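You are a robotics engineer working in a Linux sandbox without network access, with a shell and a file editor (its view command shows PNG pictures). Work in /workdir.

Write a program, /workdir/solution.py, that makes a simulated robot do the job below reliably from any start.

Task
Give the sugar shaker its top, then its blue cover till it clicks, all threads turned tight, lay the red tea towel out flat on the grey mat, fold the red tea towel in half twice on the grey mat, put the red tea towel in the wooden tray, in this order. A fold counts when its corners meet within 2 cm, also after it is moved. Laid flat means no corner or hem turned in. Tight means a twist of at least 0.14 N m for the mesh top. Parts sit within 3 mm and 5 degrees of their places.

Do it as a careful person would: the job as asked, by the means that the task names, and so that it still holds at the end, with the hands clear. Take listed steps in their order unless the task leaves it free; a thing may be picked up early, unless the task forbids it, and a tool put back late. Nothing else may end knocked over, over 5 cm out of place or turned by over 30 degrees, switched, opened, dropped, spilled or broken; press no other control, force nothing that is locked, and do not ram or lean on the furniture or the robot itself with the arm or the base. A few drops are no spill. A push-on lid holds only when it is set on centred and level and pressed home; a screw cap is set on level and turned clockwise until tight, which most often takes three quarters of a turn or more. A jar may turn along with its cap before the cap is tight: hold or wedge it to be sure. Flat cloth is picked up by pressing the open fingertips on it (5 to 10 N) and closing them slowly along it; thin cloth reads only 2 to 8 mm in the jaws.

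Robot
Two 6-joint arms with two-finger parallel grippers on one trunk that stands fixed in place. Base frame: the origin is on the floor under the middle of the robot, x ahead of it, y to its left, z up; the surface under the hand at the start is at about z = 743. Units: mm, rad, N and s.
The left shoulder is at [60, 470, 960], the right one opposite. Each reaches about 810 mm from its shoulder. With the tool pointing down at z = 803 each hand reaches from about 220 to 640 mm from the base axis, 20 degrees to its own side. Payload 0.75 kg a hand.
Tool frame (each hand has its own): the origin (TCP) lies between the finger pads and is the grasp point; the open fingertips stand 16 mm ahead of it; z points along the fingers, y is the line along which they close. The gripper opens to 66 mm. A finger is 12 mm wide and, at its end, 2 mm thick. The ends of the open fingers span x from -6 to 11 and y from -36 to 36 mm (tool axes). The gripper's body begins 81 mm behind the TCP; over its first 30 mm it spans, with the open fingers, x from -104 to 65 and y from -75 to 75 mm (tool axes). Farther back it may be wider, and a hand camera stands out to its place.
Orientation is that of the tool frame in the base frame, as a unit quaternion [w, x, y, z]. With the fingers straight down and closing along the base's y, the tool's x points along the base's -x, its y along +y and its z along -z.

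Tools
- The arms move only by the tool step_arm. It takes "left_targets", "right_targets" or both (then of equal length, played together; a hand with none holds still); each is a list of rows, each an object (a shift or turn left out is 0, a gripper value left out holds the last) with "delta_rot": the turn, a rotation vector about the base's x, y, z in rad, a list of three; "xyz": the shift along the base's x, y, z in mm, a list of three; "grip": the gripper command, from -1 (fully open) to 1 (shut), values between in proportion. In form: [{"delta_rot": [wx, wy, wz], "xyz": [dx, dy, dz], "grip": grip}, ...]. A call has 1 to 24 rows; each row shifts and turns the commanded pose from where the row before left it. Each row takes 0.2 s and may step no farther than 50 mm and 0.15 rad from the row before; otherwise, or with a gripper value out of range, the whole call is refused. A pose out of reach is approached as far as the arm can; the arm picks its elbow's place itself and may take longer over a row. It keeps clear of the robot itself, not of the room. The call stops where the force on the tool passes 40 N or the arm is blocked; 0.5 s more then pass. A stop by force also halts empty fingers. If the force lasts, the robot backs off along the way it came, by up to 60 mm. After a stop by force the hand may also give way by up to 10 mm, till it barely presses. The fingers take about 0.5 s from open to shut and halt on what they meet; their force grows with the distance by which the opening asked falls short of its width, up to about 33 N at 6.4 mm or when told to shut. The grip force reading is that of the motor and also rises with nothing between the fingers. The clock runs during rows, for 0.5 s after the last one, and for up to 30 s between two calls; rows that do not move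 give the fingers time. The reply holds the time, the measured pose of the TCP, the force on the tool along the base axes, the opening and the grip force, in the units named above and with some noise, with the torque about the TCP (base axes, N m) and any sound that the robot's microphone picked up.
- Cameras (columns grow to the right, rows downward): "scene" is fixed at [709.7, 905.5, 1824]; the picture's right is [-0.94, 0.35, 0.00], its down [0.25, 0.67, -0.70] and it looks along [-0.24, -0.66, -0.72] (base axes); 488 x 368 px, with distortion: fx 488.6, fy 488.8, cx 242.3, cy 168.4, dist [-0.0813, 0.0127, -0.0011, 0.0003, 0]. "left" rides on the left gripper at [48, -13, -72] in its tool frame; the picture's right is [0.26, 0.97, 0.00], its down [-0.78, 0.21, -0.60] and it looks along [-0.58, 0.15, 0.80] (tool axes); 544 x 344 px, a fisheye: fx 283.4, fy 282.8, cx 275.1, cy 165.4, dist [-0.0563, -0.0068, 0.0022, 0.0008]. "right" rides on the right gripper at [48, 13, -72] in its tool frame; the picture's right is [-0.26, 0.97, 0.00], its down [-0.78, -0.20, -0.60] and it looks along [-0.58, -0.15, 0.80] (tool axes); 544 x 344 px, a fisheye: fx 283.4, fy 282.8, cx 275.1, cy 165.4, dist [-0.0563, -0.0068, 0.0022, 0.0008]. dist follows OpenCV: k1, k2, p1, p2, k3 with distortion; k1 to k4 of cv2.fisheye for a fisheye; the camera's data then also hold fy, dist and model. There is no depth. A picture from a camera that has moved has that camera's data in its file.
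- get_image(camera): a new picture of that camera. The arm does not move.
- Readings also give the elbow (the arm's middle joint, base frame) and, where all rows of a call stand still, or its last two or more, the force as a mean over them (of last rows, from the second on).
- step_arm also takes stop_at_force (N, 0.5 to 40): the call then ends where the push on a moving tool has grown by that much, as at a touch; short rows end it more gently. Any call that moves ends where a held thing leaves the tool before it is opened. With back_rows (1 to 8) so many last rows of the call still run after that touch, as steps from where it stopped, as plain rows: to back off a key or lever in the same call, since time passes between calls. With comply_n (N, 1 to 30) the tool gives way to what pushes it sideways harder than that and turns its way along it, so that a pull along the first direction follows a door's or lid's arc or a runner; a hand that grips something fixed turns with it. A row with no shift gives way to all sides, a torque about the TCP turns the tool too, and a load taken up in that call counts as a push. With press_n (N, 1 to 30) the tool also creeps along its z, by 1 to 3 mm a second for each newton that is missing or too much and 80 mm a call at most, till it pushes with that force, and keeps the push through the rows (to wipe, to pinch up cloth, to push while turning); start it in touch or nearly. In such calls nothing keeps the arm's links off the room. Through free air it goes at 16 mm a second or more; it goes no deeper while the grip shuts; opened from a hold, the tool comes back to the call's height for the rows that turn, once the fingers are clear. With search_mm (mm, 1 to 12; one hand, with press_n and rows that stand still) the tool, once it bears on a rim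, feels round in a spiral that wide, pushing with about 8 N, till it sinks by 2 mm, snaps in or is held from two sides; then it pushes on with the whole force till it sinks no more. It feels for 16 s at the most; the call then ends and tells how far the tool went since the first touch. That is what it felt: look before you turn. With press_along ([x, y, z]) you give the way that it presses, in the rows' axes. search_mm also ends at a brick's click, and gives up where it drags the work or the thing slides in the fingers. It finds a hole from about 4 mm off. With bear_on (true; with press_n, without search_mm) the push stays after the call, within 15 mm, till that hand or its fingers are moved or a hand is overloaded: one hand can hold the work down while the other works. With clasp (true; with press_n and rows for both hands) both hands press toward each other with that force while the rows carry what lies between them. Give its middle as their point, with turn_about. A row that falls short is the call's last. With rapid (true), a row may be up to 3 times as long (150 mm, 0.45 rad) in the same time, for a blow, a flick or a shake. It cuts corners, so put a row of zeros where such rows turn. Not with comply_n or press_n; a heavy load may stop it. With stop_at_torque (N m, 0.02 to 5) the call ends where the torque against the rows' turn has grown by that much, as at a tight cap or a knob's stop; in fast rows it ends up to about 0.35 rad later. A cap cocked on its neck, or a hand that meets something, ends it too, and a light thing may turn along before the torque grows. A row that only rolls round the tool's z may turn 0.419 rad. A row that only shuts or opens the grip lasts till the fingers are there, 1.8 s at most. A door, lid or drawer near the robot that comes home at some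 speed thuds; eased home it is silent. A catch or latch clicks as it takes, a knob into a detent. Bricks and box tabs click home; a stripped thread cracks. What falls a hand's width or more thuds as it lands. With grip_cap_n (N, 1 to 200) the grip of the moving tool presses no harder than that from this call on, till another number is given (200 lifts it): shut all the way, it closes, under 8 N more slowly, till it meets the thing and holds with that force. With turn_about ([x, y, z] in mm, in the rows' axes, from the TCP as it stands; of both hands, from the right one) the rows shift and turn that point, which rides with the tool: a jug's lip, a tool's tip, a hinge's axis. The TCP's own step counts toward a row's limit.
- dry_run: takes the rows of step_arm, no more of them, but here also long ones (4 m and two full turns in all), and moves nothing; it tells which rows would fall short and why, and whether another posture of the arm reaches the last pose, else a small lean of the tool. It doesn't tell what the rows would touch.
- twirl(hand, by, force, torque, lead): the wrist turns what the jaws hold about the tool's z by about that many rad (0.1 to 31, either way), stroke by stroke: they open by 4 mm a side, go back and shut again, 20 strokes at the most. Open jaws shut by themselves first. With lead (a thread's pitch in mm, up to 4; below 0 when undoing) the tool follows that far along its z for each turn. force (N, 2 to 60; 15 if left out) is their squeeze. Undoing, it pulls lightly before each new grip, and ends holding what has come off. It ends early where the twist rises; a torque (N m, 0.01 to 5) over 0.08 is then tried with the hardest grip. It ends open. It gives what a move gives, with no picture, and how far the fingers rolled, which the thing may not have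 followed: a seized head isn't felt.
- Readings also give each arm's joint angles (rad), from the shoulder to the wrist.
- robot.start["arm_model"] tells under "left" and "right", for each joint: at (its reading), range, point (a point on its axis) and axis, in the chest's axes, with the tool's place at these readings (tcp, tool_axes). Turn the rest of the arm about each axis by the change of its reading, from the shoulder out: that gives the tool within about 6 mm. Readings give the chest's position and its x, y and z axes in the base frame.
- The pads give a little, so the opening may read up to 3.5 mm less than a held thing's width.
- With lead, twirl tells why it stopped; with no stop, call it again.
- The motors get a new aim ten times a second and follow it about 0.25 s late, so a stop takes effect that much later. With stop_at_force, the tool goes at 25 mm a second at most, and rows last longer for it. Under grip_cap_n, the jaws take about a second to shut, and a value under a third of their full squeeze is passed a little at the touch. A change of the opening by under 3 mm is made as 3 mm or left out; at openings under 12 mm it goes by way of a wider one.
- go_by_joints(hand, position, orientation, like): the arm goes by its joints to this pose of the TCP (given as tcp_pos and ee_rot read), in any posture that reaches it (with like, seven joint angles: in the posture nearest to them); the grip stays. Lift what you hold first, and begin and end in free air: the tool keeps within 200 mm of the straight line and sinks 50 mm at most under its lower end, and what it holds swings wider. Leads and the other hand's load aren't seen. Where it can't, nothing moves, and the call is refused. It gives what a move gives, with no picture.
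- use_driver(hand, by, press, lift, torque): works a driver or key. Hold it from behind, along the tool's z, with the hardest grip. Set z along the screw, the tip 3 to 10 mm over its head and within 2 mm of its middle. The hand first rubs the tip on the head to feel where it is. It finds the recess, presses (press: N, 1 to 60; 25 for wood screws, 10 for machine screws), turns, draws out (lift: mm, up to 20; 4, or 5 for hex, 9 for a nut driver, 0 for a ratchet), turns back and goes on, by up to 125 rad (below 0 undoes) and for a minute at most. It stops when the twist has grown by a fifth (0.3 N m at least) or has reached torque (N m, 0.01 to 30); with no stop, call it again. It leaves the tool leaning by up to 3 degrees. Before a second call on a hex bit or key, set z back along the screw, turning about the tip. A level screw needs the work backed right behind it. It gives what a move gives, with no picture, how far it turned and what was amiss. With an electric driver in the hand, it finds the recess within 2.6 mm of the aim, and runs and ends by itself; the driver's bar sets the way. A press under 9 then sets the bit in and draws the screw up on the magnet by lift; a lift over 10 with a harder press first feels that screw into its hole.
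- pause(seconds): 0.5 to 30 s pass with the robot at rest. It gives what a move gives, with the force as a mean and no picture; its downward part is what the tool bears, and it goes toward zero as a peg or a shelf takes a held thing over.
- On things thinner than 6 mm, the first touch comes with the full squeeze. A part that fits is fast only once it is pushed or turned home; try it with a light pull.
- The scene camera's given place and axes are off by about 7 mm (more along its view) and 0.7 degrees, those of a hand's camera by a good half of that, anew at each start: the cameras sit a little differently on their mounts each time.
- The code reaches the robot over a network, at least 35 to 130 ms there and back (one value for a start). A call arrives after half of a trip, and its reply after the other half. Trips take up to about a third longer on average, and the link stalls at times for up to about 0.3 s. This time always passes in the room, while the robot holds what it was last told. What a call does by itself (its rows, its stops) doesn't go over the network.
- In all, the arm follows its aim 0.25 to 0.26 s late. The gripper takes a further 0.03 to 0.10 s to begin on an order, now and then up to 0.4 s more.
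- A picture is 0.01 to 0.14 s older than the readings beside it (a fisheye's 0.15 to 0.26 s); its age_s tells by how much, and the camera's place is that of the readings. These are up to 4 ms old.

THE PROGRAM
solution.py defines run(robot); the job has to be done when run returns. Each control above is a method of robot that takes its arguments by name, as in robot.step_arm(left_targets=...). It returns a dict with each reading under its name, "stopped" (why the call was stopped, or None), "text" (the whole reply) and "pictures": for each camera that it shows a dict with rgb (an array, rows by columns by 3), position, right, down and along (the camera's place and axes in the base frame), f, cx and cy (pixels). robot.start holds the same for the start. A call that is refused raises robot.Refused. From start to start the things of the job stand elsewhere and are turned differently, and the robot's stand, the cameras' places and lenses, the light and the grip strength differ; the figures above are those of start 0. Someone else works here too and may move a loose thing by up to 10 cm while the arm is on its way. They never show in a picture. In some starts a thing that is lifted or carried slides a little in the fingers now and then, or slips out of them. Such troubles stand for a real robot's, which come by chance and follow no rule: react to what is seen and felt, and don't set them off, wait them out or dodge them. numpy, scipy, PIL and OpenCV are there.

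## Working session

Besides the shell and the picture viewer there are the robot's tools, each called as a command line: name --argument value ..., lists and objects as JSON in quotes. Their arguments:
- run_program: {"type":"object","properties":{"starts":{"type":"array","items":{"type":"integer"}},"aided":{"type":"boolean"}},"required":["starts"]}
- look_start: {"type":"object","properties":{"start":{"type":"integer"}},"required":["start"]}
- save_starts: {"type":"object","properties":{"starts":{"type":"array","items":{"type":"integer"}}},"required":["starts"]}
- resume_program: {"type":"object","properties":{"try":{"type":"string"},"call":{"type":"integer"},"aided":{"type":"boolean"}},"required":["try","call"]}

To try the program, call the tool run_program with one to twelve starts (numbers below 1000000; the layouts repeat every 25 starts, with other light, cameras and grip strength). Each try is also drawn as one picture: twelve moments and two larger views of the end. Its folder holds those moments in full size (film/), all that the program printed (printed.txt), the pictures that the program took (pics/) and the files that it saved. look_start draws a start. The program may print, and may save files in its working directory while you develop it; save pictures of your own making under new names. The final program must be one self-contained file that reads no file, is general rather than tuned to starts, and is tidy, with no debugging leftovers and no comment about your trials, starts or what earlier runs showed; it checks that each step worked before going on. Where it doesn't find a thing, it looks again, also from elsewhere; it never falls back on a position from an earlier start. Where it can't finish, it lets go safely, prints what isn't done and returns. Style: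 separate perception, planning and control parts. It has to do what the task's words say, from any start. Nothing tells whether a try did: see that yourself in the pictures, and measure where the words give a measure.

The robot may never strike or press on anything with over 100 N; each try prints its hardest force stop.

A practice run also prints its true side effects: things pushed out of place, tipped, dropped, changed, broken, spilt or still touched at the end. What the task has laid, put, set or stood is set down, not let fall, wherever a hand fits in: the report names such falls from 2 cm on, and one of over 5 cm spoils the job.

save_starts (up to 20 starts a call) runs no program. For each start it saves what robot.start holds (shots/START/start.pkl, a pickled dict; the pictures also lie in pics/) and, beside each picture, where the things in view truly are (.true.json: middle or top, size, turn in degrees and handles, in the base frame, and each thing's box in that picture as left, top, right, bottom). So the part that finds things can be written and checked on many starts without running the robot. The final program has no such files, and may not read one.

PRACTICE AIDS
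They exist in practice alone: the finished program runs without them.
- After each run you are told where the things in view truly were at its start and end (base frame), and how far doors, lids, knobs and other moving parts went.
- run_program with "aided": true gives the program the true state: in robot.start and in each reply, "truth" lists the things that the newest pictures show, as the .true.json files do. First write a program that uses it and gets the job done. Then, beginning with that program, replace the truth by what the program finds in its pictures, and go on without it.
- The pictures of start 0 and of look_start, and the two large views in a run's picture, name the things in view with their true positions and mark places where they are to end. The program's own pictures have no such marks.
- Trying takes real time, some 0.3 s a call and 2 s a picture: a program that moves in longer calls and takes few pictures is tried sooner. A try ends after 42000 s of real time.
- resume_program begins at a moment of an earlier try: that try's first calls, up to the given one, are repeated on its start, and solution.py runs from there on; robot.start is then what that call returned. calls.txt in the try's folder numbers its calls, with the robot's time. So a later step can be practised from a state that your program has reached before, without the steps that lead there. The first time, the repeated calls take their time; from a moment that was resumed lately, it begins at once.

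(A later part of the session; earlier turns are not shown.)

View /workdir/view/a.png

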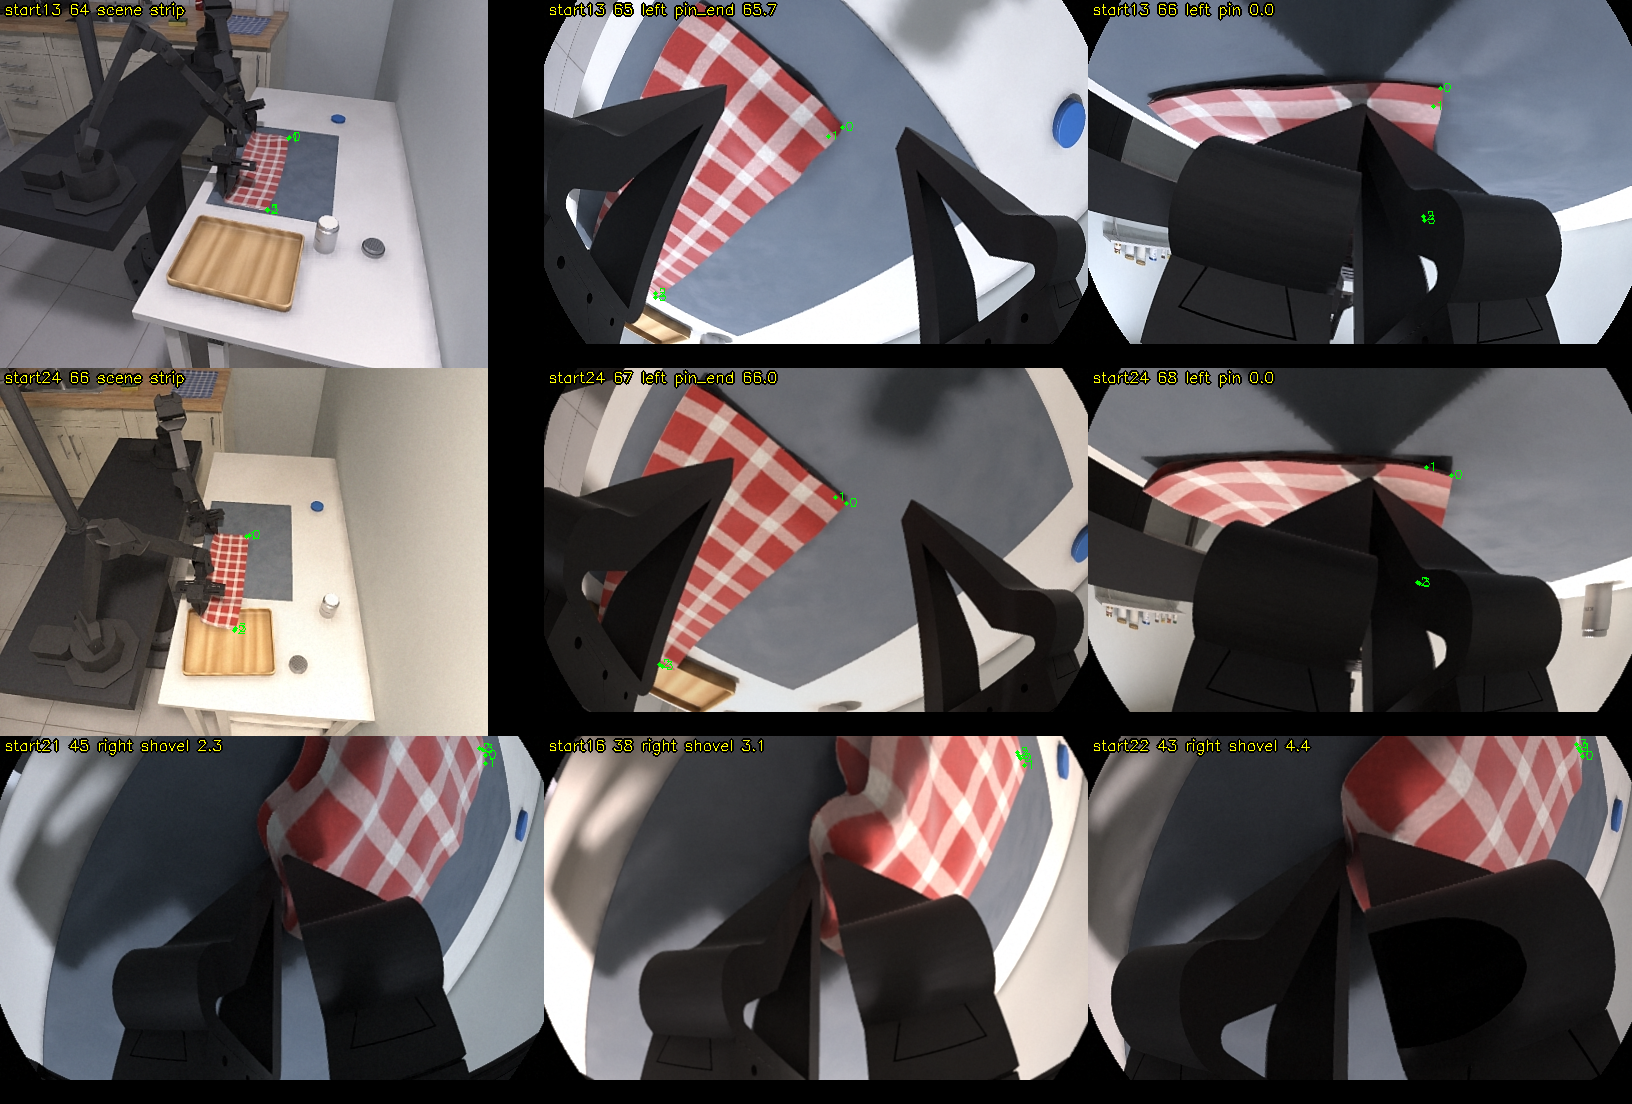

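```bash
cd /workdir; wc -l src/*.py; cat src/00_head.py src/20_cloth_vision.py
```

```text
   159 src/00_head.py
   298 src/10_camera.py
   172 src/20_cloth_vision.py
   135 src/30_part_vision.py
   241 src/50_control.py
   103 src/60_setup.py
   386 src/65_shaker.py
    77 src/68_cloth.py
   336 src/70_spread.py
   189 src/74_fold.py
    21 src/90_run.py
  2117 total
"""Assemble the sugar shaker, then spread, fold and put away the red tea towel."""
import collections
import copy
import itertools

import cv2
import numpy as np
from scipy.optimize import least_squares
from scipy.spatial.transform import Rotation

HANDS = ("left", "right")
SIDE = {"left": 1.0, "right": -1.0}
AHEAD, LEFT, UP = np.eye(3)

# Sizes of the things and heights of the surfaces, in mm.
TABLE_Z = 740.0
MAT_Z = 743.0
MAT_SIZE = np.array([350.0, 480.0])
TABLE_AREA = (220.0, 860.0, -720.0, 700.0)
TOWEL_SIZE = np.array([280.0, 410.0])
TRAY_SIZE = np.array([280.0, 220.0])
TRAY_FLOOR_Z = 745.0
TRAY_RIM_Z = 765.0

# The hand, in the tool's frame: the point between the fingertips, one finger from its inner face outward,
# and balls (centre and radius) that enclose the whole.
TIP = np.array([3.0, 0.0, 15.0])
FINGER_HULL = np.array([[-3, -1, 15], [10, -1, 15], [10, 3, 15], [-3, 3, 15], [-10, -1, -60], [22, -1, -55],
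                        [24, 14, -25], [28, 26, -45], [30, 29, -70], [-10, -1, -80]], float)
HAND_BALLS = np.array([[0, 25, -5, 28], [0, -25, -5, 28], [0, 35, -45, 38], [0, -35, -45, 38], [0, 45, -95, 48],
                       [0, -45, -95, 48], [-75, 0, -105, 52], [50, 0, -85, 42], [0, 0, -150, 60]], float)


class Failure(Exception):
    """A step could not be finished."""


# ======================================================================================
# Geometry
# ======================================================================================

def turn(vector):
    return cv2.Rodrigues(np.asarray(vector, float))[0]


def turn_vector(matrix):
    return Rotation.from_matrix(matrix).as_rotvec()


def unit(vector):
    vector = np.asarray(vector, float)
    return vector / np.maximum(np.linalg.norm(vector, axis=-1, keepdims=True), 1e-9)


def length(vector):
    return np.linalg.norm(vector, axis=-1)


def heading(vector):
    return float(np.arctan2(vector[1], vector[0]))


def level_direction(angle):
    return np.array([np.cos(angle), np.sin(angle), 0.0])


def wrap(angle):
    return (angle + np.pi) % (2 * np.pi) - np.pi


def at_height(point, z):
    return np.array([point[0], point[1], z], float)


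def frame(position, axes=np.eye(3)):
    pose = np.eye(4)
    pose[:3, :3] = axes
    pose[:3, 3] = position
    return pose


def inverse(pose):
    return frame(-pose[:3, :3].T @ pose[:3, 3], pose[:3, :3].T)


def carry(pose, points):
    return np.asarray(points, float) @ pose[:3, :3].T + pose[:3, 3]


def shifted(pose, shift):
    return frame(pose[:3, 3] + shift, pose[:3, :3])


def blend(start, end, share):
    axes = turn(share * turn_vector(end[:3, :3] @ start[:3, :3].T)) @ start[:3, :3]
    return frame(start[:3, 3] + share * (end[:3, 3] - start[:3, 3]), axes)


def pose_gap(start, end):
    """Distance and angle between two poses."""
    return length(end[:3, 3] - start[:3, 3]), length(turn_vector(end[:3, :3] @ start[:3, :3].T))


def tool_pose(position, azimuth, lean=0.0, roll=0.0):
    """The fingers point down, lean toward the azimuth and close across it."""
    axes = turn(azimuth * UP) @ turn([0, -lean, 0]) @ np.diag([-1.0, 1.0, -1.0]) @ turn(roll * UP)
    return frame(position, axes)


def tip_pose(tip, axes):
    """The pose with these axes that puts the fingertips at a point."""
    return frame(np.asarray(tip, float) - axes[:3, :3] @ TIP, axes[:3, :3])


def other(hand):
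    return HANDS[1 - HANDS.index(hand)]


class Chain:
    """Kinematics of one arm."""

    JOINTS = [0, 1, 3, 4, 5, 6]
    STRAIGHTEST_ELBOW = 0.45

    def __init__(self, model, chest):
        self.home = np.array(model["at"])[self.JOINTS]
        self.points = np.array(model["point"])[self.JOINTS] + chest
        self.axes = unit(np.array(model["axis"])[self.JOINTS])
        self.limits = np.array(model["range"])[self.JOINTS].T
        self.limits[0, 2] = self.STRAIGHTEST_ELBOW
        tool_axes = Rotation.from_matrix(np.array(model["tool_axes"]).T).as_matrix()
        self.tool = frame(np.array(model["tcp"]) + chest, tool_axes)
        self.shoulder = self.points[1]

    def links(self, joints):
        """The tool's pose and, for each joint, its axis and a point on it."""
        pose, axes, points = np.eye(4), [], []
        for axis, point, angle in zip(self.axes, self.points, joints - self.home):
            axes.append(pose[:3, :3] @ axis)
            points.append(carry(pose, point))
            rotation = turn(axis * angle)
            pose = pose @ frame(point - rotation @ point, rotation)
        return pose @ self.tool, np.array(axes), np.array(points)

    def pose(self, joints):
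        return self.links(joints)[0]

    def solve(self, goal, joints):
        """Joint angles near the given ones that reach the goal, and the miss in mm."""
        for _ in range(40):
            pose, axes, points = self.links(joints)
            error = np.r_[goal[:3, 3] - pose[:3, 3], 200 * turn_vector(goal[:3, :3] @ pose[:3, :3].T)]
            if length(error) < 0.05:
                break
            jacobian = np.hstack([np.cross(axes, pose[:3, 3] - points), 200 * axes])
            step = np.linalg.solve(jacobian @ jacobian.T + 25 * np.eye(6), jacobian @ error)
            joints = np.clip(joints + step * min(1.0, 0.4 / np.abs(step).max()), *self.limits)
        return joints, length(error)


# ======================================================================================
# Perception: the towel
# ======================================================================================

def redness(camera):
    """How far each pixel's hue lies toward the towel's red; about 0 for the table, the mat and the wood."""
    red, green, blue = np.log(cv2.GaussianBlur(camera.rgb, (0, 0), 0.7) + 10.0).transpose(2, 0, 1)
    hue = red + blue - 2 * green
    plain = (np.abs(hue) < 0.09) & (green > np.log(80.0))
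    hue = hue - (np.median(hue[plain]) if plain.any() else 0.0)
    return np.where((red > green + 0.05) & (red > np.log(45.0)), hue, 0.0).astype(np.float32)


Corner = collections.namedtuple("Corner", "tip inward bluntness")


class ClothMap:
    """The towel's footprint; nearer cameras count far more."""

    STEP = 1.5

    def __init__(self, cameras, z=MAT_Z + 2):
        self.grid = Grid(TABLE_AREA, self.STEP)
        points = np.dstack([self.grid.xy, np.full(self.grid.xy.shape[:2], z)])
        votes = np.zeros(points.shape[:2])
        for camera in cameras:
            pixels, nearness = camera.project(points), (200 / length(points - camera.position)) ** 6
            valid, hue = camera.sees(pixels), sample(redness(camera), pixels)
            red = cv2.morphologyEx((hue > 0.1).astype(np.uint8), cv2.MORPH_OPEN, disc(1)) & valid
            cloth = cv2.morphologyEx(red, cv2.MORPH_CLOSE, disc(7))
            votes += cv2.erode(valid.astype(np.uint8), disc(3)) * nearness * (2.0 * cloth - 1)
        contours = cv2.findContours((votes > 0).astype(np.uint8), cv2.RETR_EXTERNAL, cv2.CHAIN_APPROX_NONE)[0]
        if not contours:
            raise Failure("the red towel is not in sight")
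        contour = max(contours, key=cv2.contourArea)
        self.mask = cv2.drawContours(np.zeros(votes.shape, np.uint8), [contour], 0, 1, -1)
        beside_bare = cv2.dilate((votes < 0).astype(np.uint8), disc(2))[contour[:, 0, 1], contour[:, 0, 0]] > 0
        self.outline = self.grid.place(contour[beside_bare, 0])
        self.share = self.mask.sum() * self.STEP ** 2 / TOWEL_SIZE.prod()
        self.depths = cv2.distanceTransform(self.mask, cv2.DIST_L2, 5) * self.STEP

    @property
    def centre(self):
        return self.grid.xy[self.mask > 0].mean(0)

    def depth(self, points):
        """How far inside the footprint these points lie."""
        return sample(self.depths, self.grid.cell(points))

    def dent(self, place, size):
        """How far the outline reaches into a rectangle at the most."""
        inside = np.abs((self.outline - place[:2, 3]) @ place[:2, :2])
        return np.min(size / 2 - inside, axis=1).max()

    def corner(self, near, inward, within=70.0):
        """The outline's tip near a point, the direction that halves it, and its gap to where its hems would meet."""
        close = self.outline[length(self.outline - near[:2]) < within]
        if len(close) < 20:
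            raise Failure("a corner of the towel is not where it was expected")
        inward, bluntness = unit(inward[:2]), within
        for _ in range(3):
            reach = close @ inward
            tip = close[reach < reach.min() + 2].mean(0)
            offsets = self.outline - tip
            ring, side = np.abs(length(offsets) - 50) < 25, offsets @ [-inward[1], inward[0]]
            hems = [offsets[ring & (sign * side > 0)].astype(np.float32) for sign in (1, -1)]
            if min(map(len, hems)) < 10:
                break
            lines = np.array([cv2.fitLine(hem, cv2.DIST_HUBER, 0, 0.01, 0.01).reshape(2, 2) for hem in hems])
            along = lines[:, 0] * np.sign(np.sum(lines[:, 0] * lines[:, 1], 1))[:, None]
            normals = along[:, ::-1] * [1, -1]
            meeting = np.linalg.lstsq(normals, np.sum(normals * lines[:, 1], 1), rcond=None)[0]
            inward, bluntness = unit(along.sum(0) + 0.01 * inward), length(offsets - meeting).min()
        return Corner(tip, inward, bluntness)

    def corners(self):
        """The four corners, by end (1 is far from the robot, -1 near) and by the hand on whose side they lie."""
        box = cv2.boxPoints(cv2.minAreaRect(self.grid.xy[self.mask > 0].astype(np.float32)))
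        corners = {}
        for end, hand in itertools.product((1, -1), HANDS):
            index = np.argmax((box - box.mean(0)) @ [end / np.ptp(box[:, 0]), SIDE[hand] / np.ptp(box[:, 1])])
            sides = unit(box[[index - 1, index - 3]] - box[index])
            nearest = self.outline[np.argmin(length(self.outline - box[index]))]
            corners[end, hand] = self.corner(nearest, sides.sum(0), 70.0)
        return corners


def fit_rectangle(corners, size):
    """The frame of the rectangle of this size that fits four corners best, and how far each lies off its place."""
    tips = np.array([at_height(corner.tip, MAT_Z) for corner in corners.values()])
    ideal = np.array([[end * size[0] / 2, SIDE[hand] * size[1] / 2, 0.0] for end, hand in corners])
    place = frame(tips.mean(0), turn(np.arctan2(np.cross(ideal, tips)[:, 2].sum(), np.sum(ideal * tips)) * UP))
    return place, dict(zip(corners, length(carry(place, ideal) - tips)))


def side_lengths(corners):
    """Of four corners: the lengths of the two sides that lead away from the robot, and of the two others."""
    return (np.array([length(corners[1, hand].tip - corners[-1, hand].tip) for hand in HANDS]),
            np.array([length(corners[end, "left"].tip - corners[end, "right"].tip) for end in (1, -1)]))


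def stripes_along(camera, start, end, inward):
    """The share of the pattern's contrast, in a band inside a hem, that stays the same along that hem."""
    shade, best = np.log(camera.rgb[..., 1] + 10), 0.0
    for slant in np.linspace(-12, 12, 7):
        line = np.linspace(start - slant * inward, end + slant * inward, 60)
        band = line[:, None] + np.arange(8.0, 66.0, 2.0)[:, None] * inward
        pixels = camera.project(np.dstack([band, np.full(band.shape[:2], MAT_Z + 5)]))
        values, valid = sample(shade, pixels), camera.sees(pixels)
        if valid.mean() > 0.5:
            values = (values - values[valid].mean()) * valid
            best = max(best, np.var(values.mean(0)) / (np.var(values) + 1e-9) / valid.mean())
    return best


def lowest_tip(camera, grip):
    """A guess at the lowest point of the towel that hangs from the grip and its width just above, or None."""
    step, across = 1.5, unit(np.cross(grip - camera.position, UP))
    drop, side = np.meshgrid(np.arange(0.0, grip[2] - MAT_Z, step), np.arange(-180.0, 180.0, step), indexing="ij")
    points = grip + side[..., None] * across - drop[..., None] * UP
    pixels = camera.project(points)
    valid = camera.sees(pixels)
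    red = cv2.morphologyEx((valid & (sample(redness(camera), pixels) > 0.1)).astype(np.uint8), cv2.MORPH_OPEN,
                           np.ones((3, 1), np.uint8))
    _, labels, stats, _ = cv2.connectedComponentsWithStats(cv2.morphologyEx(red, cv2.MORPH_CLOSE, disc(5)))
    towel = (labels > 0) & (stats[labels, cv2.CC_STAT_AREA] > 400)
    if not towel.any():
        return None
    rows, columns = np.nonzero(towel)
    row, column = rows.max(), int(np.median(columns[rows >= rows.max() - 1]))
    if row + 5 > len(valid) or not valid[row:row + 5, max(column - 4, 0):column + 5].all():
        return None
    _, parts = cv2.connectedComponents(towel[max(row - 17, 0):row + 1].astype(np.uint8))
    own = parts[-1][towel[row]][0]
    return points[row, column], step * np.sum(parts[0] == own)


def meeting_point(eyes, guesses):
    """The point nearest to the lines of sight from the eyes through the guesses, as low as the lowest line passes."""
    eyes, guesses = np.array(eyes), np.array(guesses)
    rays, distances = unit(guesses - eyes), length(guesses - eyes)
    weights = (np.eye(3) - 0.999 * rays[:, :, None] * rays[:, None]) / distances[:, None, None] ** 2
    point = np.linalg.solve(weights.sum(0), np.einsum("nij,nj->i", weights, guesses))
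    return at_height(point, np.min(eyes[:, 2] + rays[:, 2] * length(point - eyes)))


def sheet_heading(headings, widths):
    """The heading of an upright sheet that looks this wide along these headings."""
    candidates = np.radians(np.arange(0.0, 180.0, 3.0))
    shown = np.abs(np.sin(np.array(headings) - candidates[:, None]))
    return candidates[np.argmax(shown @ widths / length(shown))]


# ======================================================================================
# Perception: the tray
# ======================================================================================

def spot_tray(cameras, step):
    """The frame of the middle of the tray's floor, with x along its length, or None."""
    grid = Grid(TABLE_AREA, step)
    votes = np.zeros(grid.xy.shape[:2])
    for camera in cameras:
        colours, valid = grid.view(camera, TRAY_RIM_Z)
        red, green, blue = np.log((colours + 5) / table_white(camera)).transpose(2, 0, 1)
        wood = (green - blue > 0.15) & (red - green > 0.05) & (red - green < 1.5 * (green - blue)) & (red > -1.5)
        red_cloth = ((red + blue - 2 * green > 0.2) & (red - green > 0.3)).astype(np.uint8)
        covered = cv2.morphologyEx(cv2.morphologyEx(red_cloth, cv2.MORPH_OPEN, disc(1)), cv2.MORPH_CLOSE, disc(13 / step))
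        votes += valid * np.where(covered, 0.3, 2.0 * wood - 1)
    votes = np.clip(votes, -1, 1)
    x, y, angle, score = best_rectangle(grid, votes, -votes, TRAY_SIZE, 15.0, np.radians(np.arange(-44, 45, 2)))
    return frame([x, y, TRAY_FLOOR_Z], turn(angle * UP)) if score > 0.4 else None
```

```bash
cd /workdir; cat src/50_control.py src/60_setup.py src/68_cloth.py
```

```text
# ======================================================================================
# Control
# ======================================================================================

OPEN, SHUT = -1.0, 1.0
FULL_OPENING = 66.0
ROW_TIME = 0.2
PRESS_LEAD = 10.0


def grip_for(opening):
    return float(np.clip(1 - 2 * opening / FULL_OPENING, OPEN, SHUT))


def read_pose(reply, hand):
    w, x, y, z = reply[hand + "_ee_rot"]
    return frame(reply[hand + "_tcp_pos"], Rotation.from_quat([x, y, z, w]).as_matrix())


class Arm:
    """One arm: its true pose, and commands that make up for its joints' friction and sag."""

    def __init__(self, hand, calibration):
        self.hand, self.calibration, self.chain = hand, calibration, calibration.chains[hand]
        self.lead = np.zeros(6)
        self.joints = None
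        self.hold = None

    def read(self, reply):
        self.joints = np.array(reply[self.hand + "_joint angles"])[Chain.JOINTS]
        self.reading = read_pose(reply, self.hand)
        self.opening = reply[self.hand + "_grip_width"]
        self.force = np.array(reply[self.hand + "_wrist_force"])
        self.moment = np.array(reply[self.hand + "_moment"])

    @property
    def pose(self):
        return self.calibration.correction(self.hand, self.joints) @ self.reading

    @property
    def position(self):
        return self.pose[:3, 3]

    @property
    def tip(self):
        return carry(self.pose, TIP)

    def balls(self):
        """Centres and radii of balls that together enclose the arm."""
        joints = self.chain.links(self.joints + self.calibration.offsets[self.hand])[2]
        links = np.vstack([np.linspace(joints[1], joints[2], 7), np.linspace(joints[2], joints[4], 7)])
        return (np.vstack([links, carry(self.pose, HAND_BALLS[:, :3])]),
                np.r_[np.full(7, 65.0), np.full(7, 50.0), HAND_BALLS[:, 3]])

    def bearing(self, point):
        """The direction from this arm's shoulder to a point."""
        return heading(np.asarray(point)[:2] - self.chain.shoulder[:2])

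    def distance(self, point):
        return length(np.asarray(point)[:2] - self.chain.shoulder[:2])

    def joints_for(self, goal):
        """Joint angles for a pose in the usual posture, and the miss in mm."""
        waist = self.chain.home[0] + self.chain.axes[0, 2] * wrap(self.bearing(goal[:3, 3])
                                                                  - self.bearing(self.chain.points[4]))
        return self.chain.solve(goal, np.array([waist, 0.4, 1.5, 0.0, 1.1, 0.0]))

    def reaches(self, goal):
        joints, miss = self.joints_for(goal)
        return miss < 0.5 and joints[1] < 1.14 and joints[2] > 0.6 and abs(joints[5]) < 2.9

    def leaned(self, tip, axes):
        """The pose with the fingertips at a point, leaned outward from these axes as far as the reach asks."""
        hinge = np.cross(level_direction(self.bearing(tip)), UP)
        for lean in np.arange(0.0, 1.7, 0.05):
            pose = tip_pose(tip, turn(hinge * lean) @ axes[:3, :3])
            if self.reaches(pose):
                return pose
        raise Failure(f"a place is out of the {self.hand} arm's reach")

    def friction_and_sag(self, joints):
        radius = self.distance(self.chain.links(joints)[2][4])
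        return (np.array([0.0025, 0.008 + 2.3e-5 * radius, 0.007, 0.0015, 0.003, 0.002]),
                np.array([0.0, 0.004 - 3.7e-5 * radius, -0.005, 0.0, 0.0, 0.0]))

    def rebase(self, push):
        """Notes that the robot has set its commanded pose this far beyond the measured one."""
        command = self.chain.solve(shifted(self.chain.pose(self.joints), push), self.joints)[0]
        self.lead = command - self.joints - self.friction_and_sag(self.joints)[1]

    def rows(self, poses):
        """The shifts and turns, one for each pose, that take the tool through these true poses."""
        offsets = self.calibration.offsets[self.hand]
        joints, lead = self.joints, self.lead
        aim = self.chain.pose(joints + lead + self.friction_and_sag(joints)[1])
        steps = []
        for pose in poses:
            wanted = self.chain.solve(pose, joints + offsets)[0] - offsets
            friction, sag = self.friction_and_sag(wanted)
            lead = np.clip(lead + (wanted - joints) * np.maximum(friction / 0.002, 1.0), -friction, friction)
            command = self.chain.pose(wanted + lead + sag)
            steps.append(np.r_[command[:3, 3] - aim[:3, 3], turn_vector(command[:3, :3] @ aim[:3, :3].T)])
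            joints, aim = wanted, command
        self.plan = (self.joints, joints, lead)
        return np.array(steps)

    def review(self):
        """Updates the joints' lead after the planned rows have run."""
        before, wanted, lead = self.plan
        friction = self.friction_and_sag(wanted)[0]
        moved = self.joints - before
        sliding = (np.abs(moved) > 0.004) & (moved * lead > 0)
        self.lead = np.where(sliding, np.sign(lead) * friction,
                             np.clip(lead + wanted - self.joints, -friction, friction))


class Rig:
    """Both arms and the cameras, in true base coordinates."""

    def __init__(self, robot):
        self.robot, start = robot, robot.start
        chest = np.array(start["chest position"])
        chains = {hand: Chain(start["arm_model"][hand], chest) for hand in HANDS}
        seats = {hand: inverse(read_pose(start, hand)) @ Camera(start["pictures"][hand]).pose for hand in HANDS}
        self.calibration = Calibration(chains, seats)
        self.arms = {hand: Arm(hand, self.calibration) for hand in HANDS}
        self.steady = True
        self.clicked = False
        self.note(start)

    def call(self, control, **arguments):
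        try:
            return getattr(self.robot, control)(**arguments)
        except self.robot.Refused as refusal:
            raise Failure(f"the robot refused a call: {refusal}") from refusal

    def note(self, reply):
        self.clicked |= any(line.startswith("heard") and ("snap" in line or "click" in line)
                            for line in reply.get("text", "").splitlines())
        for arm in self.arms.values():
            arm.read(reply)
        return reply

    def pause(self, seconds=0.5):
        self.steady = True
        return self.note(self.call("pause", seconds=seconds))

    def shot(self, name):
        """An uncorrected picture with the joint angles that go with it."""
        if not self.steady:
            self.pause()
        camera = Camera(self.call("get_image", camera=name)["pictures"][name])
        if name == "scene":
            return name, camera, None
        camera.mask_fingers(camera.pose @ inverse(self.calibration.seat(name)), self.arms[name].opening)
        return name, camera, self.arms[name].joints

    def look(self, name, hide_arms=True):
        camera = self.calibration.corrected(*self.shot(name))
        for hand in HANDS:
            if hide_arms and hand != name:
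                camera.mask_balls(*self.arms[hand].balls())
        return camera

    def send(self, rows, **options):
        """Plays rows (lists of dicts by hand) in as many calls as needed; ends at a stop."""
        count = len(next(iter(rows.values())))
        self.steady = False
        for first in range(0, count, 24):
            targets = {hand + "_targets": part[first:first + 24] for hand, part in rows.items()}
            reply = self.note(self.call("step_arm", **targets, **options))
            if reply["stopped"]:
                break
        for arm in (self.arms[hand] for hand in rows):
            if reply["stopped"]:
                arm.rebase(np.zeros(3))
            elif "press_n" in options:
                arm.rebase(PRESS_LEAD * unit(options.get("press_along", arm.reading[:3, 2])))
        return reply

    def move(self, goals, speed=200.0, grip=None, rest=0, **options):
        """Moves hands in straight lines to a pose each, or through equally long lists of poses."""
        routes = {hand: [self.arms[hand].pose] + (goal if isinstance(goal, list) else [goal])
                  for hand, goal in goals.items()}
        poses = {hand: [] for hand in routes}
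        for leg in range(1, len(next(iter(routes.values())))):
            gaps = np.array([pose_gap(route[leg - 1], route[leg]) for route in routes.values()]).max(0)
            count = max(1, int(np.ceil(max(gaps[0] / (speed * ROW_TIME), gaps[1] / min(0.13, speed / 600)) - 0.1)))
            for hand, route in routes.items():
                poses[hand] += [blend(route[leg - 1], route[leg], (k + 1) / count) for k in range(count)]
        steps = {hand: self.arms[hand].rows(part) for hand, part in poses.items()}
        sizes = np.max([np.maximum(length(part[:, :3]) / 49.0, length(part[:, 3:]) / 0.147)
                        for part in steps.values()], axis=0)
        rows = {hand: [] for hand in steps}
        for hand, part in steps.items():
            for step, pieces in zip(part, np.maximum(np.ceil(sizes), 1).astype(int)):
                rows[hand] += [{"xyz": (step[:3] / pieces).tolist(), "delta_rot": (step[3:] / pieces).tolist()}] * pieces
            rows[hand] += [{"xyz": [0.0, 0.0, 0.0]}] * rest
            if grip is not None:
                rows[hand] = [dict(row, grip=grip) for row in rows[hand]]
        reply = self.send(rows, **options)
        for hand in routes:
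            if not reply["stopped"] and "press_n" not in options:
                self.arms[hand].review()
        self.steady = rest >= 2 and not reply["stopped"]
        return reply

    def settle(self, goals, tolerance=1.5, speed=200.0, grip=None):
        """Moves hands to poses and corrects what is left of the way; gives the largest miss in mm."""
        for attempt in range(4):
            self.move(goals, speed=speed if attempt == 0 else 50.0, grip=grip, rest=2)
            gaps = {hand: pose_gap(self.arms[hand].pose, goal[-1] if isinstance(goal, list) else goal)
                    for hand, goal in goals.items()}
            misses = {hand: max(gap[0], 100 * gap[1]) for hand, gap in gaps.items()}
            goals = {hand: goal[-1] if isinstance(goal, list) else goal
                     for hand, goal in goals.items() if misses[hand] > tolerance}
            if not goals:
                break
        return max(misses.values())

    def roll(self, hand, angle, step=0.4, **options):
        """Turns a tool about its own axis; positive is clockwise as the hand sees it."""
        count = max(1, int(np.ceil(abs(angle) / step)))
        row = {"delta_rot": (self.arms[hand].reading[:3, 2] * angle / count).tolist()}
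        return self.send({hand: [row] * count}, **options)

    def untangle(self, hand, pose):
        """Takes an arm in free air to a pose by its joints, which restores the usual posture."""
        arm = self.arms[hand]
        x, y, z, w = Rotation.from_matrix(pose[:3, :3]).as_quat()
        like = np.insert(arm.joints_for(pose)[0], 2, 0.0)
        self.note(self.call("go_by_joints", hand=hand, position=pose[:3, 3].tolist(), orientation=[w, x, y, z],
                            like=like.tolist()))
        self.steady = False
        arm.rebase(np.zeros(3))

    def hold_still(self, hands, grips, **options):
        """Rows without a shift, one for each grip value (None keeps the grip)."""
        rows = [{"xyz": [0.0, 0.0, 0.0]} if grip is None else {"grip": grip} for grip in grips]
        return self.send({hand: rows for hand in hands}, **options)

# ======================================================================================
# Planning: getting ready
# ======================================================================================

TRAVEL_Z = 960.0
CAMERA_LEAN = 0.64


def rest_pose(hand):
    return tool_pose([340.0, SIDE[hand] * 600.0, 1020.0], SIDE[hand] * 0.3)


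def viewing_pose(rig, hand, eye, target, azimuth):
    """The tool pose that puts its camera at the eye, aimed at the target, with the fingers toward the azimuth."""
    along = unit(np.asarray(target, float) - eye)
    right = unit(np.cross(level_direction(azimuth), along))
    camera = frame(eye, np.array([right, np.cross(along, right), along]).T)
    return camera @ inverse(rig.calibration.seats[hand])


def facing(hand, tip, lean, inward=np.pi / 2):
    """A pose in which the hand points from its own side toward the other hand's."""
    return tip_pose(tip, tool_pose(np.zeros(3), -SIDE[hand] * inward, lean))


def nearest_hand(rig, point):
    return min(HANDS, key=lambda hand: rig.arms[hand].distance(point))


def overlooking(rig, hand, target, height, swing=0.0, ahead=0.3):
    """A pose for a picture of a place on the table; the camera aims past it by a share of its height."""
    arm = rig.arms[hand]
    azimuth = arm.bearing(target) + swing
    target = at_height(target, MAT_Z)
    for setback in (0.35, 0.6, 0.9, 1.3):
        eye = target + height * (UP - setback * level_direction(azimuth))
        pose = viewing_pose(rig, hand, eye, target + ahead * height * level_direction(azimuth), azimuth)
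        if arm.reaches(pose):
            break
    return pose


def look_down(rig, targets, height, swing=0.0, ahead=0.3):
    """Pictures from above of one place for each hand."""
    rig.move({hand: overlooking(rig, hand, target, height, swing, ahead) for hand, target in targets.items()},
             grip=OPEN, rest=3)
    return [rig.look(hand) for hand in targets]


def rise(rig, hands, z=TRAVEL_Z - 40):
    """Lifts hands to a height, drawing them back where the reach asks, and unwinds their wrists."""
    lifts = {}
    for hand in hands:
        arm = rig.arms[hand]
        lift = shifted(arm.pose, UP * max(z - arm.position[2], 0))
        while arm.chain.solve(lift, arm.joints)[1] > 0.5 and arm.distance(lift[:3, 3]) > 500:
            lift = shifted(lift, -15 * level_direction(arm.bearing(lift[:3, 3])))
        lifts[hand] = lift
    if any(pose_gap(lifts[hand], rig.arms[hand].pose)[0] > 5 for hand in hands):
        rig.move(lifts, speed=200.0)
    for hand in hands:
        if abs(rig.arms[hand].joints[5]) > 1.6 and abs(rig.arms[hand].joints[3]) < 0.8:
            rig.roll(hand, -rig.arms[hand].joints[5])


def retire(rig, hands):
    """Lifts hands and takes them out to their sides, in the usual posture."""
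    hands = [hand for hand in hands if pose_gap(rig.arms[hand].pose, rest_pose(hand))[0] > 25]
    if hands:
        rise(rig, hands)
        rig.move({hand: rest_pose(hand) for hand in hands}, speed=240.0)
    for hand in hands:
        if abs(rig.arms[hand].joints[3]) > 1.5 or pose_gap(rig.arms[hand].pose, rest_pose(hand))[1] > 0.3:
            rig.untangle(hand, rest_pose(hand))


def calibrate(rig):
    """Finds the mat and calibrates the arms and cameras on it."""
    calibration = rig.calibration
    retire(rig, HANDS)
    shots = [rig.shot("scene")]
    calibration.mat = find_mat([shots[0][1]])
    if calibration.mat is None:
        rig.move({hand: tool_pose([330.0, SIDE[hand] * 260.0, 1080.0], -SIDE[hand] * 1.1) for hand in HANDS}, rest=2)
        calibration.mat = find_mat([rig.shot(hand)[1] for hand in HANDS])
    if calibration.mat is None:
        raise Failure("the grey mat was not found")
    centre = at_height(calibration.mat, MAT_Z)
    stations = [(0, 330, 330, 0.0), (-170, 290, 250, 0.5), (-220, 170, 330, 0.0), (-150, 170, 210, -0.5),
                (-70, 210, 320, -0.6), (-40, 240, 200, 0.0), (20, 300, 250, 0.4)]
    for x, y, z, twist in stations:
        goals = {}
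        for hand in HANDS:
            eye = centre + [x, SIDE[hand] * (y + 20), z]
            target = centre + [0.2 * x, 0.2 * SIDE[hand] * y, 0]
            goals[hand] = viewing_pose(rig, hand, eye, target, heading(target - eye) + SIDE[hand] * twist)
        rig.move(goals, speed=240.0, rest=3)
        shots += [rig.shot(hand) for hand in HANDS]
    agreeing = np.array(calibration.fit(shots))
    if min(np.median(agreeing[1::2]), np.median(agreeing[2::2])) < 20:
        raise Failure("the hand cameras could not be calibrated on the mat")


# ======================================================================================
# Planning: handling cloth
# ======================================================================================

PINCH_FORCE = 7.0
THINNEST_GRIP = 0.8
DOWN = [0.0, 0.0, -1.0]


def holds_cloth(arm):
    return THINNEST_GRIP < arm.opening < 25.0


def through(*stations):
    return {hand: [station[hand] for station in stations] for hand in stations[0]}


def pinch_pose(arm, point, closing):
    """Both fingertips on the table round a point, closing along a heading; None if out of reach."""
    azimuth = min(closing + np.pi / 2, closing - np.pi / 2, key=lambda angle: abs(wrap(angle - arm.bearing(point))))
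    for lean in np.arange(0.0, 0.85, 0.05):
        pose = tip_pose(at_height(point, MAT_Z + 2), tool_pose(np.zeros(3), azimuth, lean))
        if arm.reaches(pose) and arm.reaches(shifted(pose, 50 * UP)):
            return pose
    return None


def pinch_inside(cloth, arm, opening):
    """The pinch nearest to the middle of the towel that has both fingertips well on the cloth."""
    closing = arm.bearing(cloth.centre) + np.pi / 2
    offsets = np.mgrid[-90:91:3.0, -90:91:3.0].reshape(2, -1).T
    pads = np.array(list(itertools.product((-opening / 2, 0, opening / 2), (-4, 4))))
    depth = cloth.depth(cloth.centre + offsets[:, None] + pads @ turn(closing * UP)[:2, :2].T).min(1)
    return pinch_pose(arm, cloth.centre + offsets[np.argmin(length(offsets) + 5 * np.clip(12 - depth, 0, None))], closing)


def slide_fingers(rig, shifts, start, end, force, count=10):
    """Changes the opening slowly while the fingertips press down and each hand makes its shift."""
    openings = np.linspace(start, end, count + 1)[1:]
    rig.send({hand: [{"xyz": (shift / count + 0.001 * UP).tolist(), "grip": grip_for(opening)} for opening in openings]
              + [{"xyz": [0.0, 0.0, 0.0]}] * 2 for hand, shift in shifts.items()}, press_n=force, press_along=DOWN)


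def pinch(rig, poses, opening, force=PINCH_FORCE, shifts=None):
    """Presses the open fingertips on the cloth and closes them slowly along it; lets go again unless all hands hold it."""
    hands = list(poses)
    if any(pose is None for pose in poses.values()):
        raise Failure("the towel lies out of reach")
    rig.move({hand: shifted(pose, 50 * UP) for hand, pose in poses.items()}, grip=grip_for(opening))
    rig.settle({hand: shifted(pose, 15 * UP) for hand, pose in poses.items()}, tolerance=2.5, speed=120.0)
    rig.move(poses, speed=60.0)
    rig.hold_still(hands, [None] * 3, press_n=force, press_along=DOWN)
    slide_fingers(rig, shifts or dict.fromkeys(hands, np.zeros(3)), opening, 0.0, force)
    rig.hold_still(hands, [grip_for(max(rig.arms[hand].opening for hand in hands) + 4), SHUT, None])
    held = all(holds_cloth(rig.arms[hand]) for hand in hands)
    if not held:
        let_go(rig, hands, opening)
    return held


def carry_cloth(rig, goals, holding, speed=170.0, **options):
    """A move that fails if one of the holding hands loses the towel."""
    reply = rig.move(goals, speed=speed, **options)
    if not all(holds_cloth(rig.arms[hand]) for hand in holding):
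        raise Failure("the towel slipped out of the fingers")
    if reply["stopped"]:
        rig.move({hand: goal[-1] if isinstance(goal, list) else goal for hand, goal in goals.items()}, speed=speed)


def lifted(rig, hands, height):
    return {hand: rig.arms[hand].leaned(rig.arms[hand].tip + height * UP, rig.arms[hand].pose) for hand in hands}


def let_go(rig, hands, opening):
    rig.hold_still(hands, [grip_for(opening)])
    rig.move(lifted(rig, hands, 80.0), speed=120.0)
```

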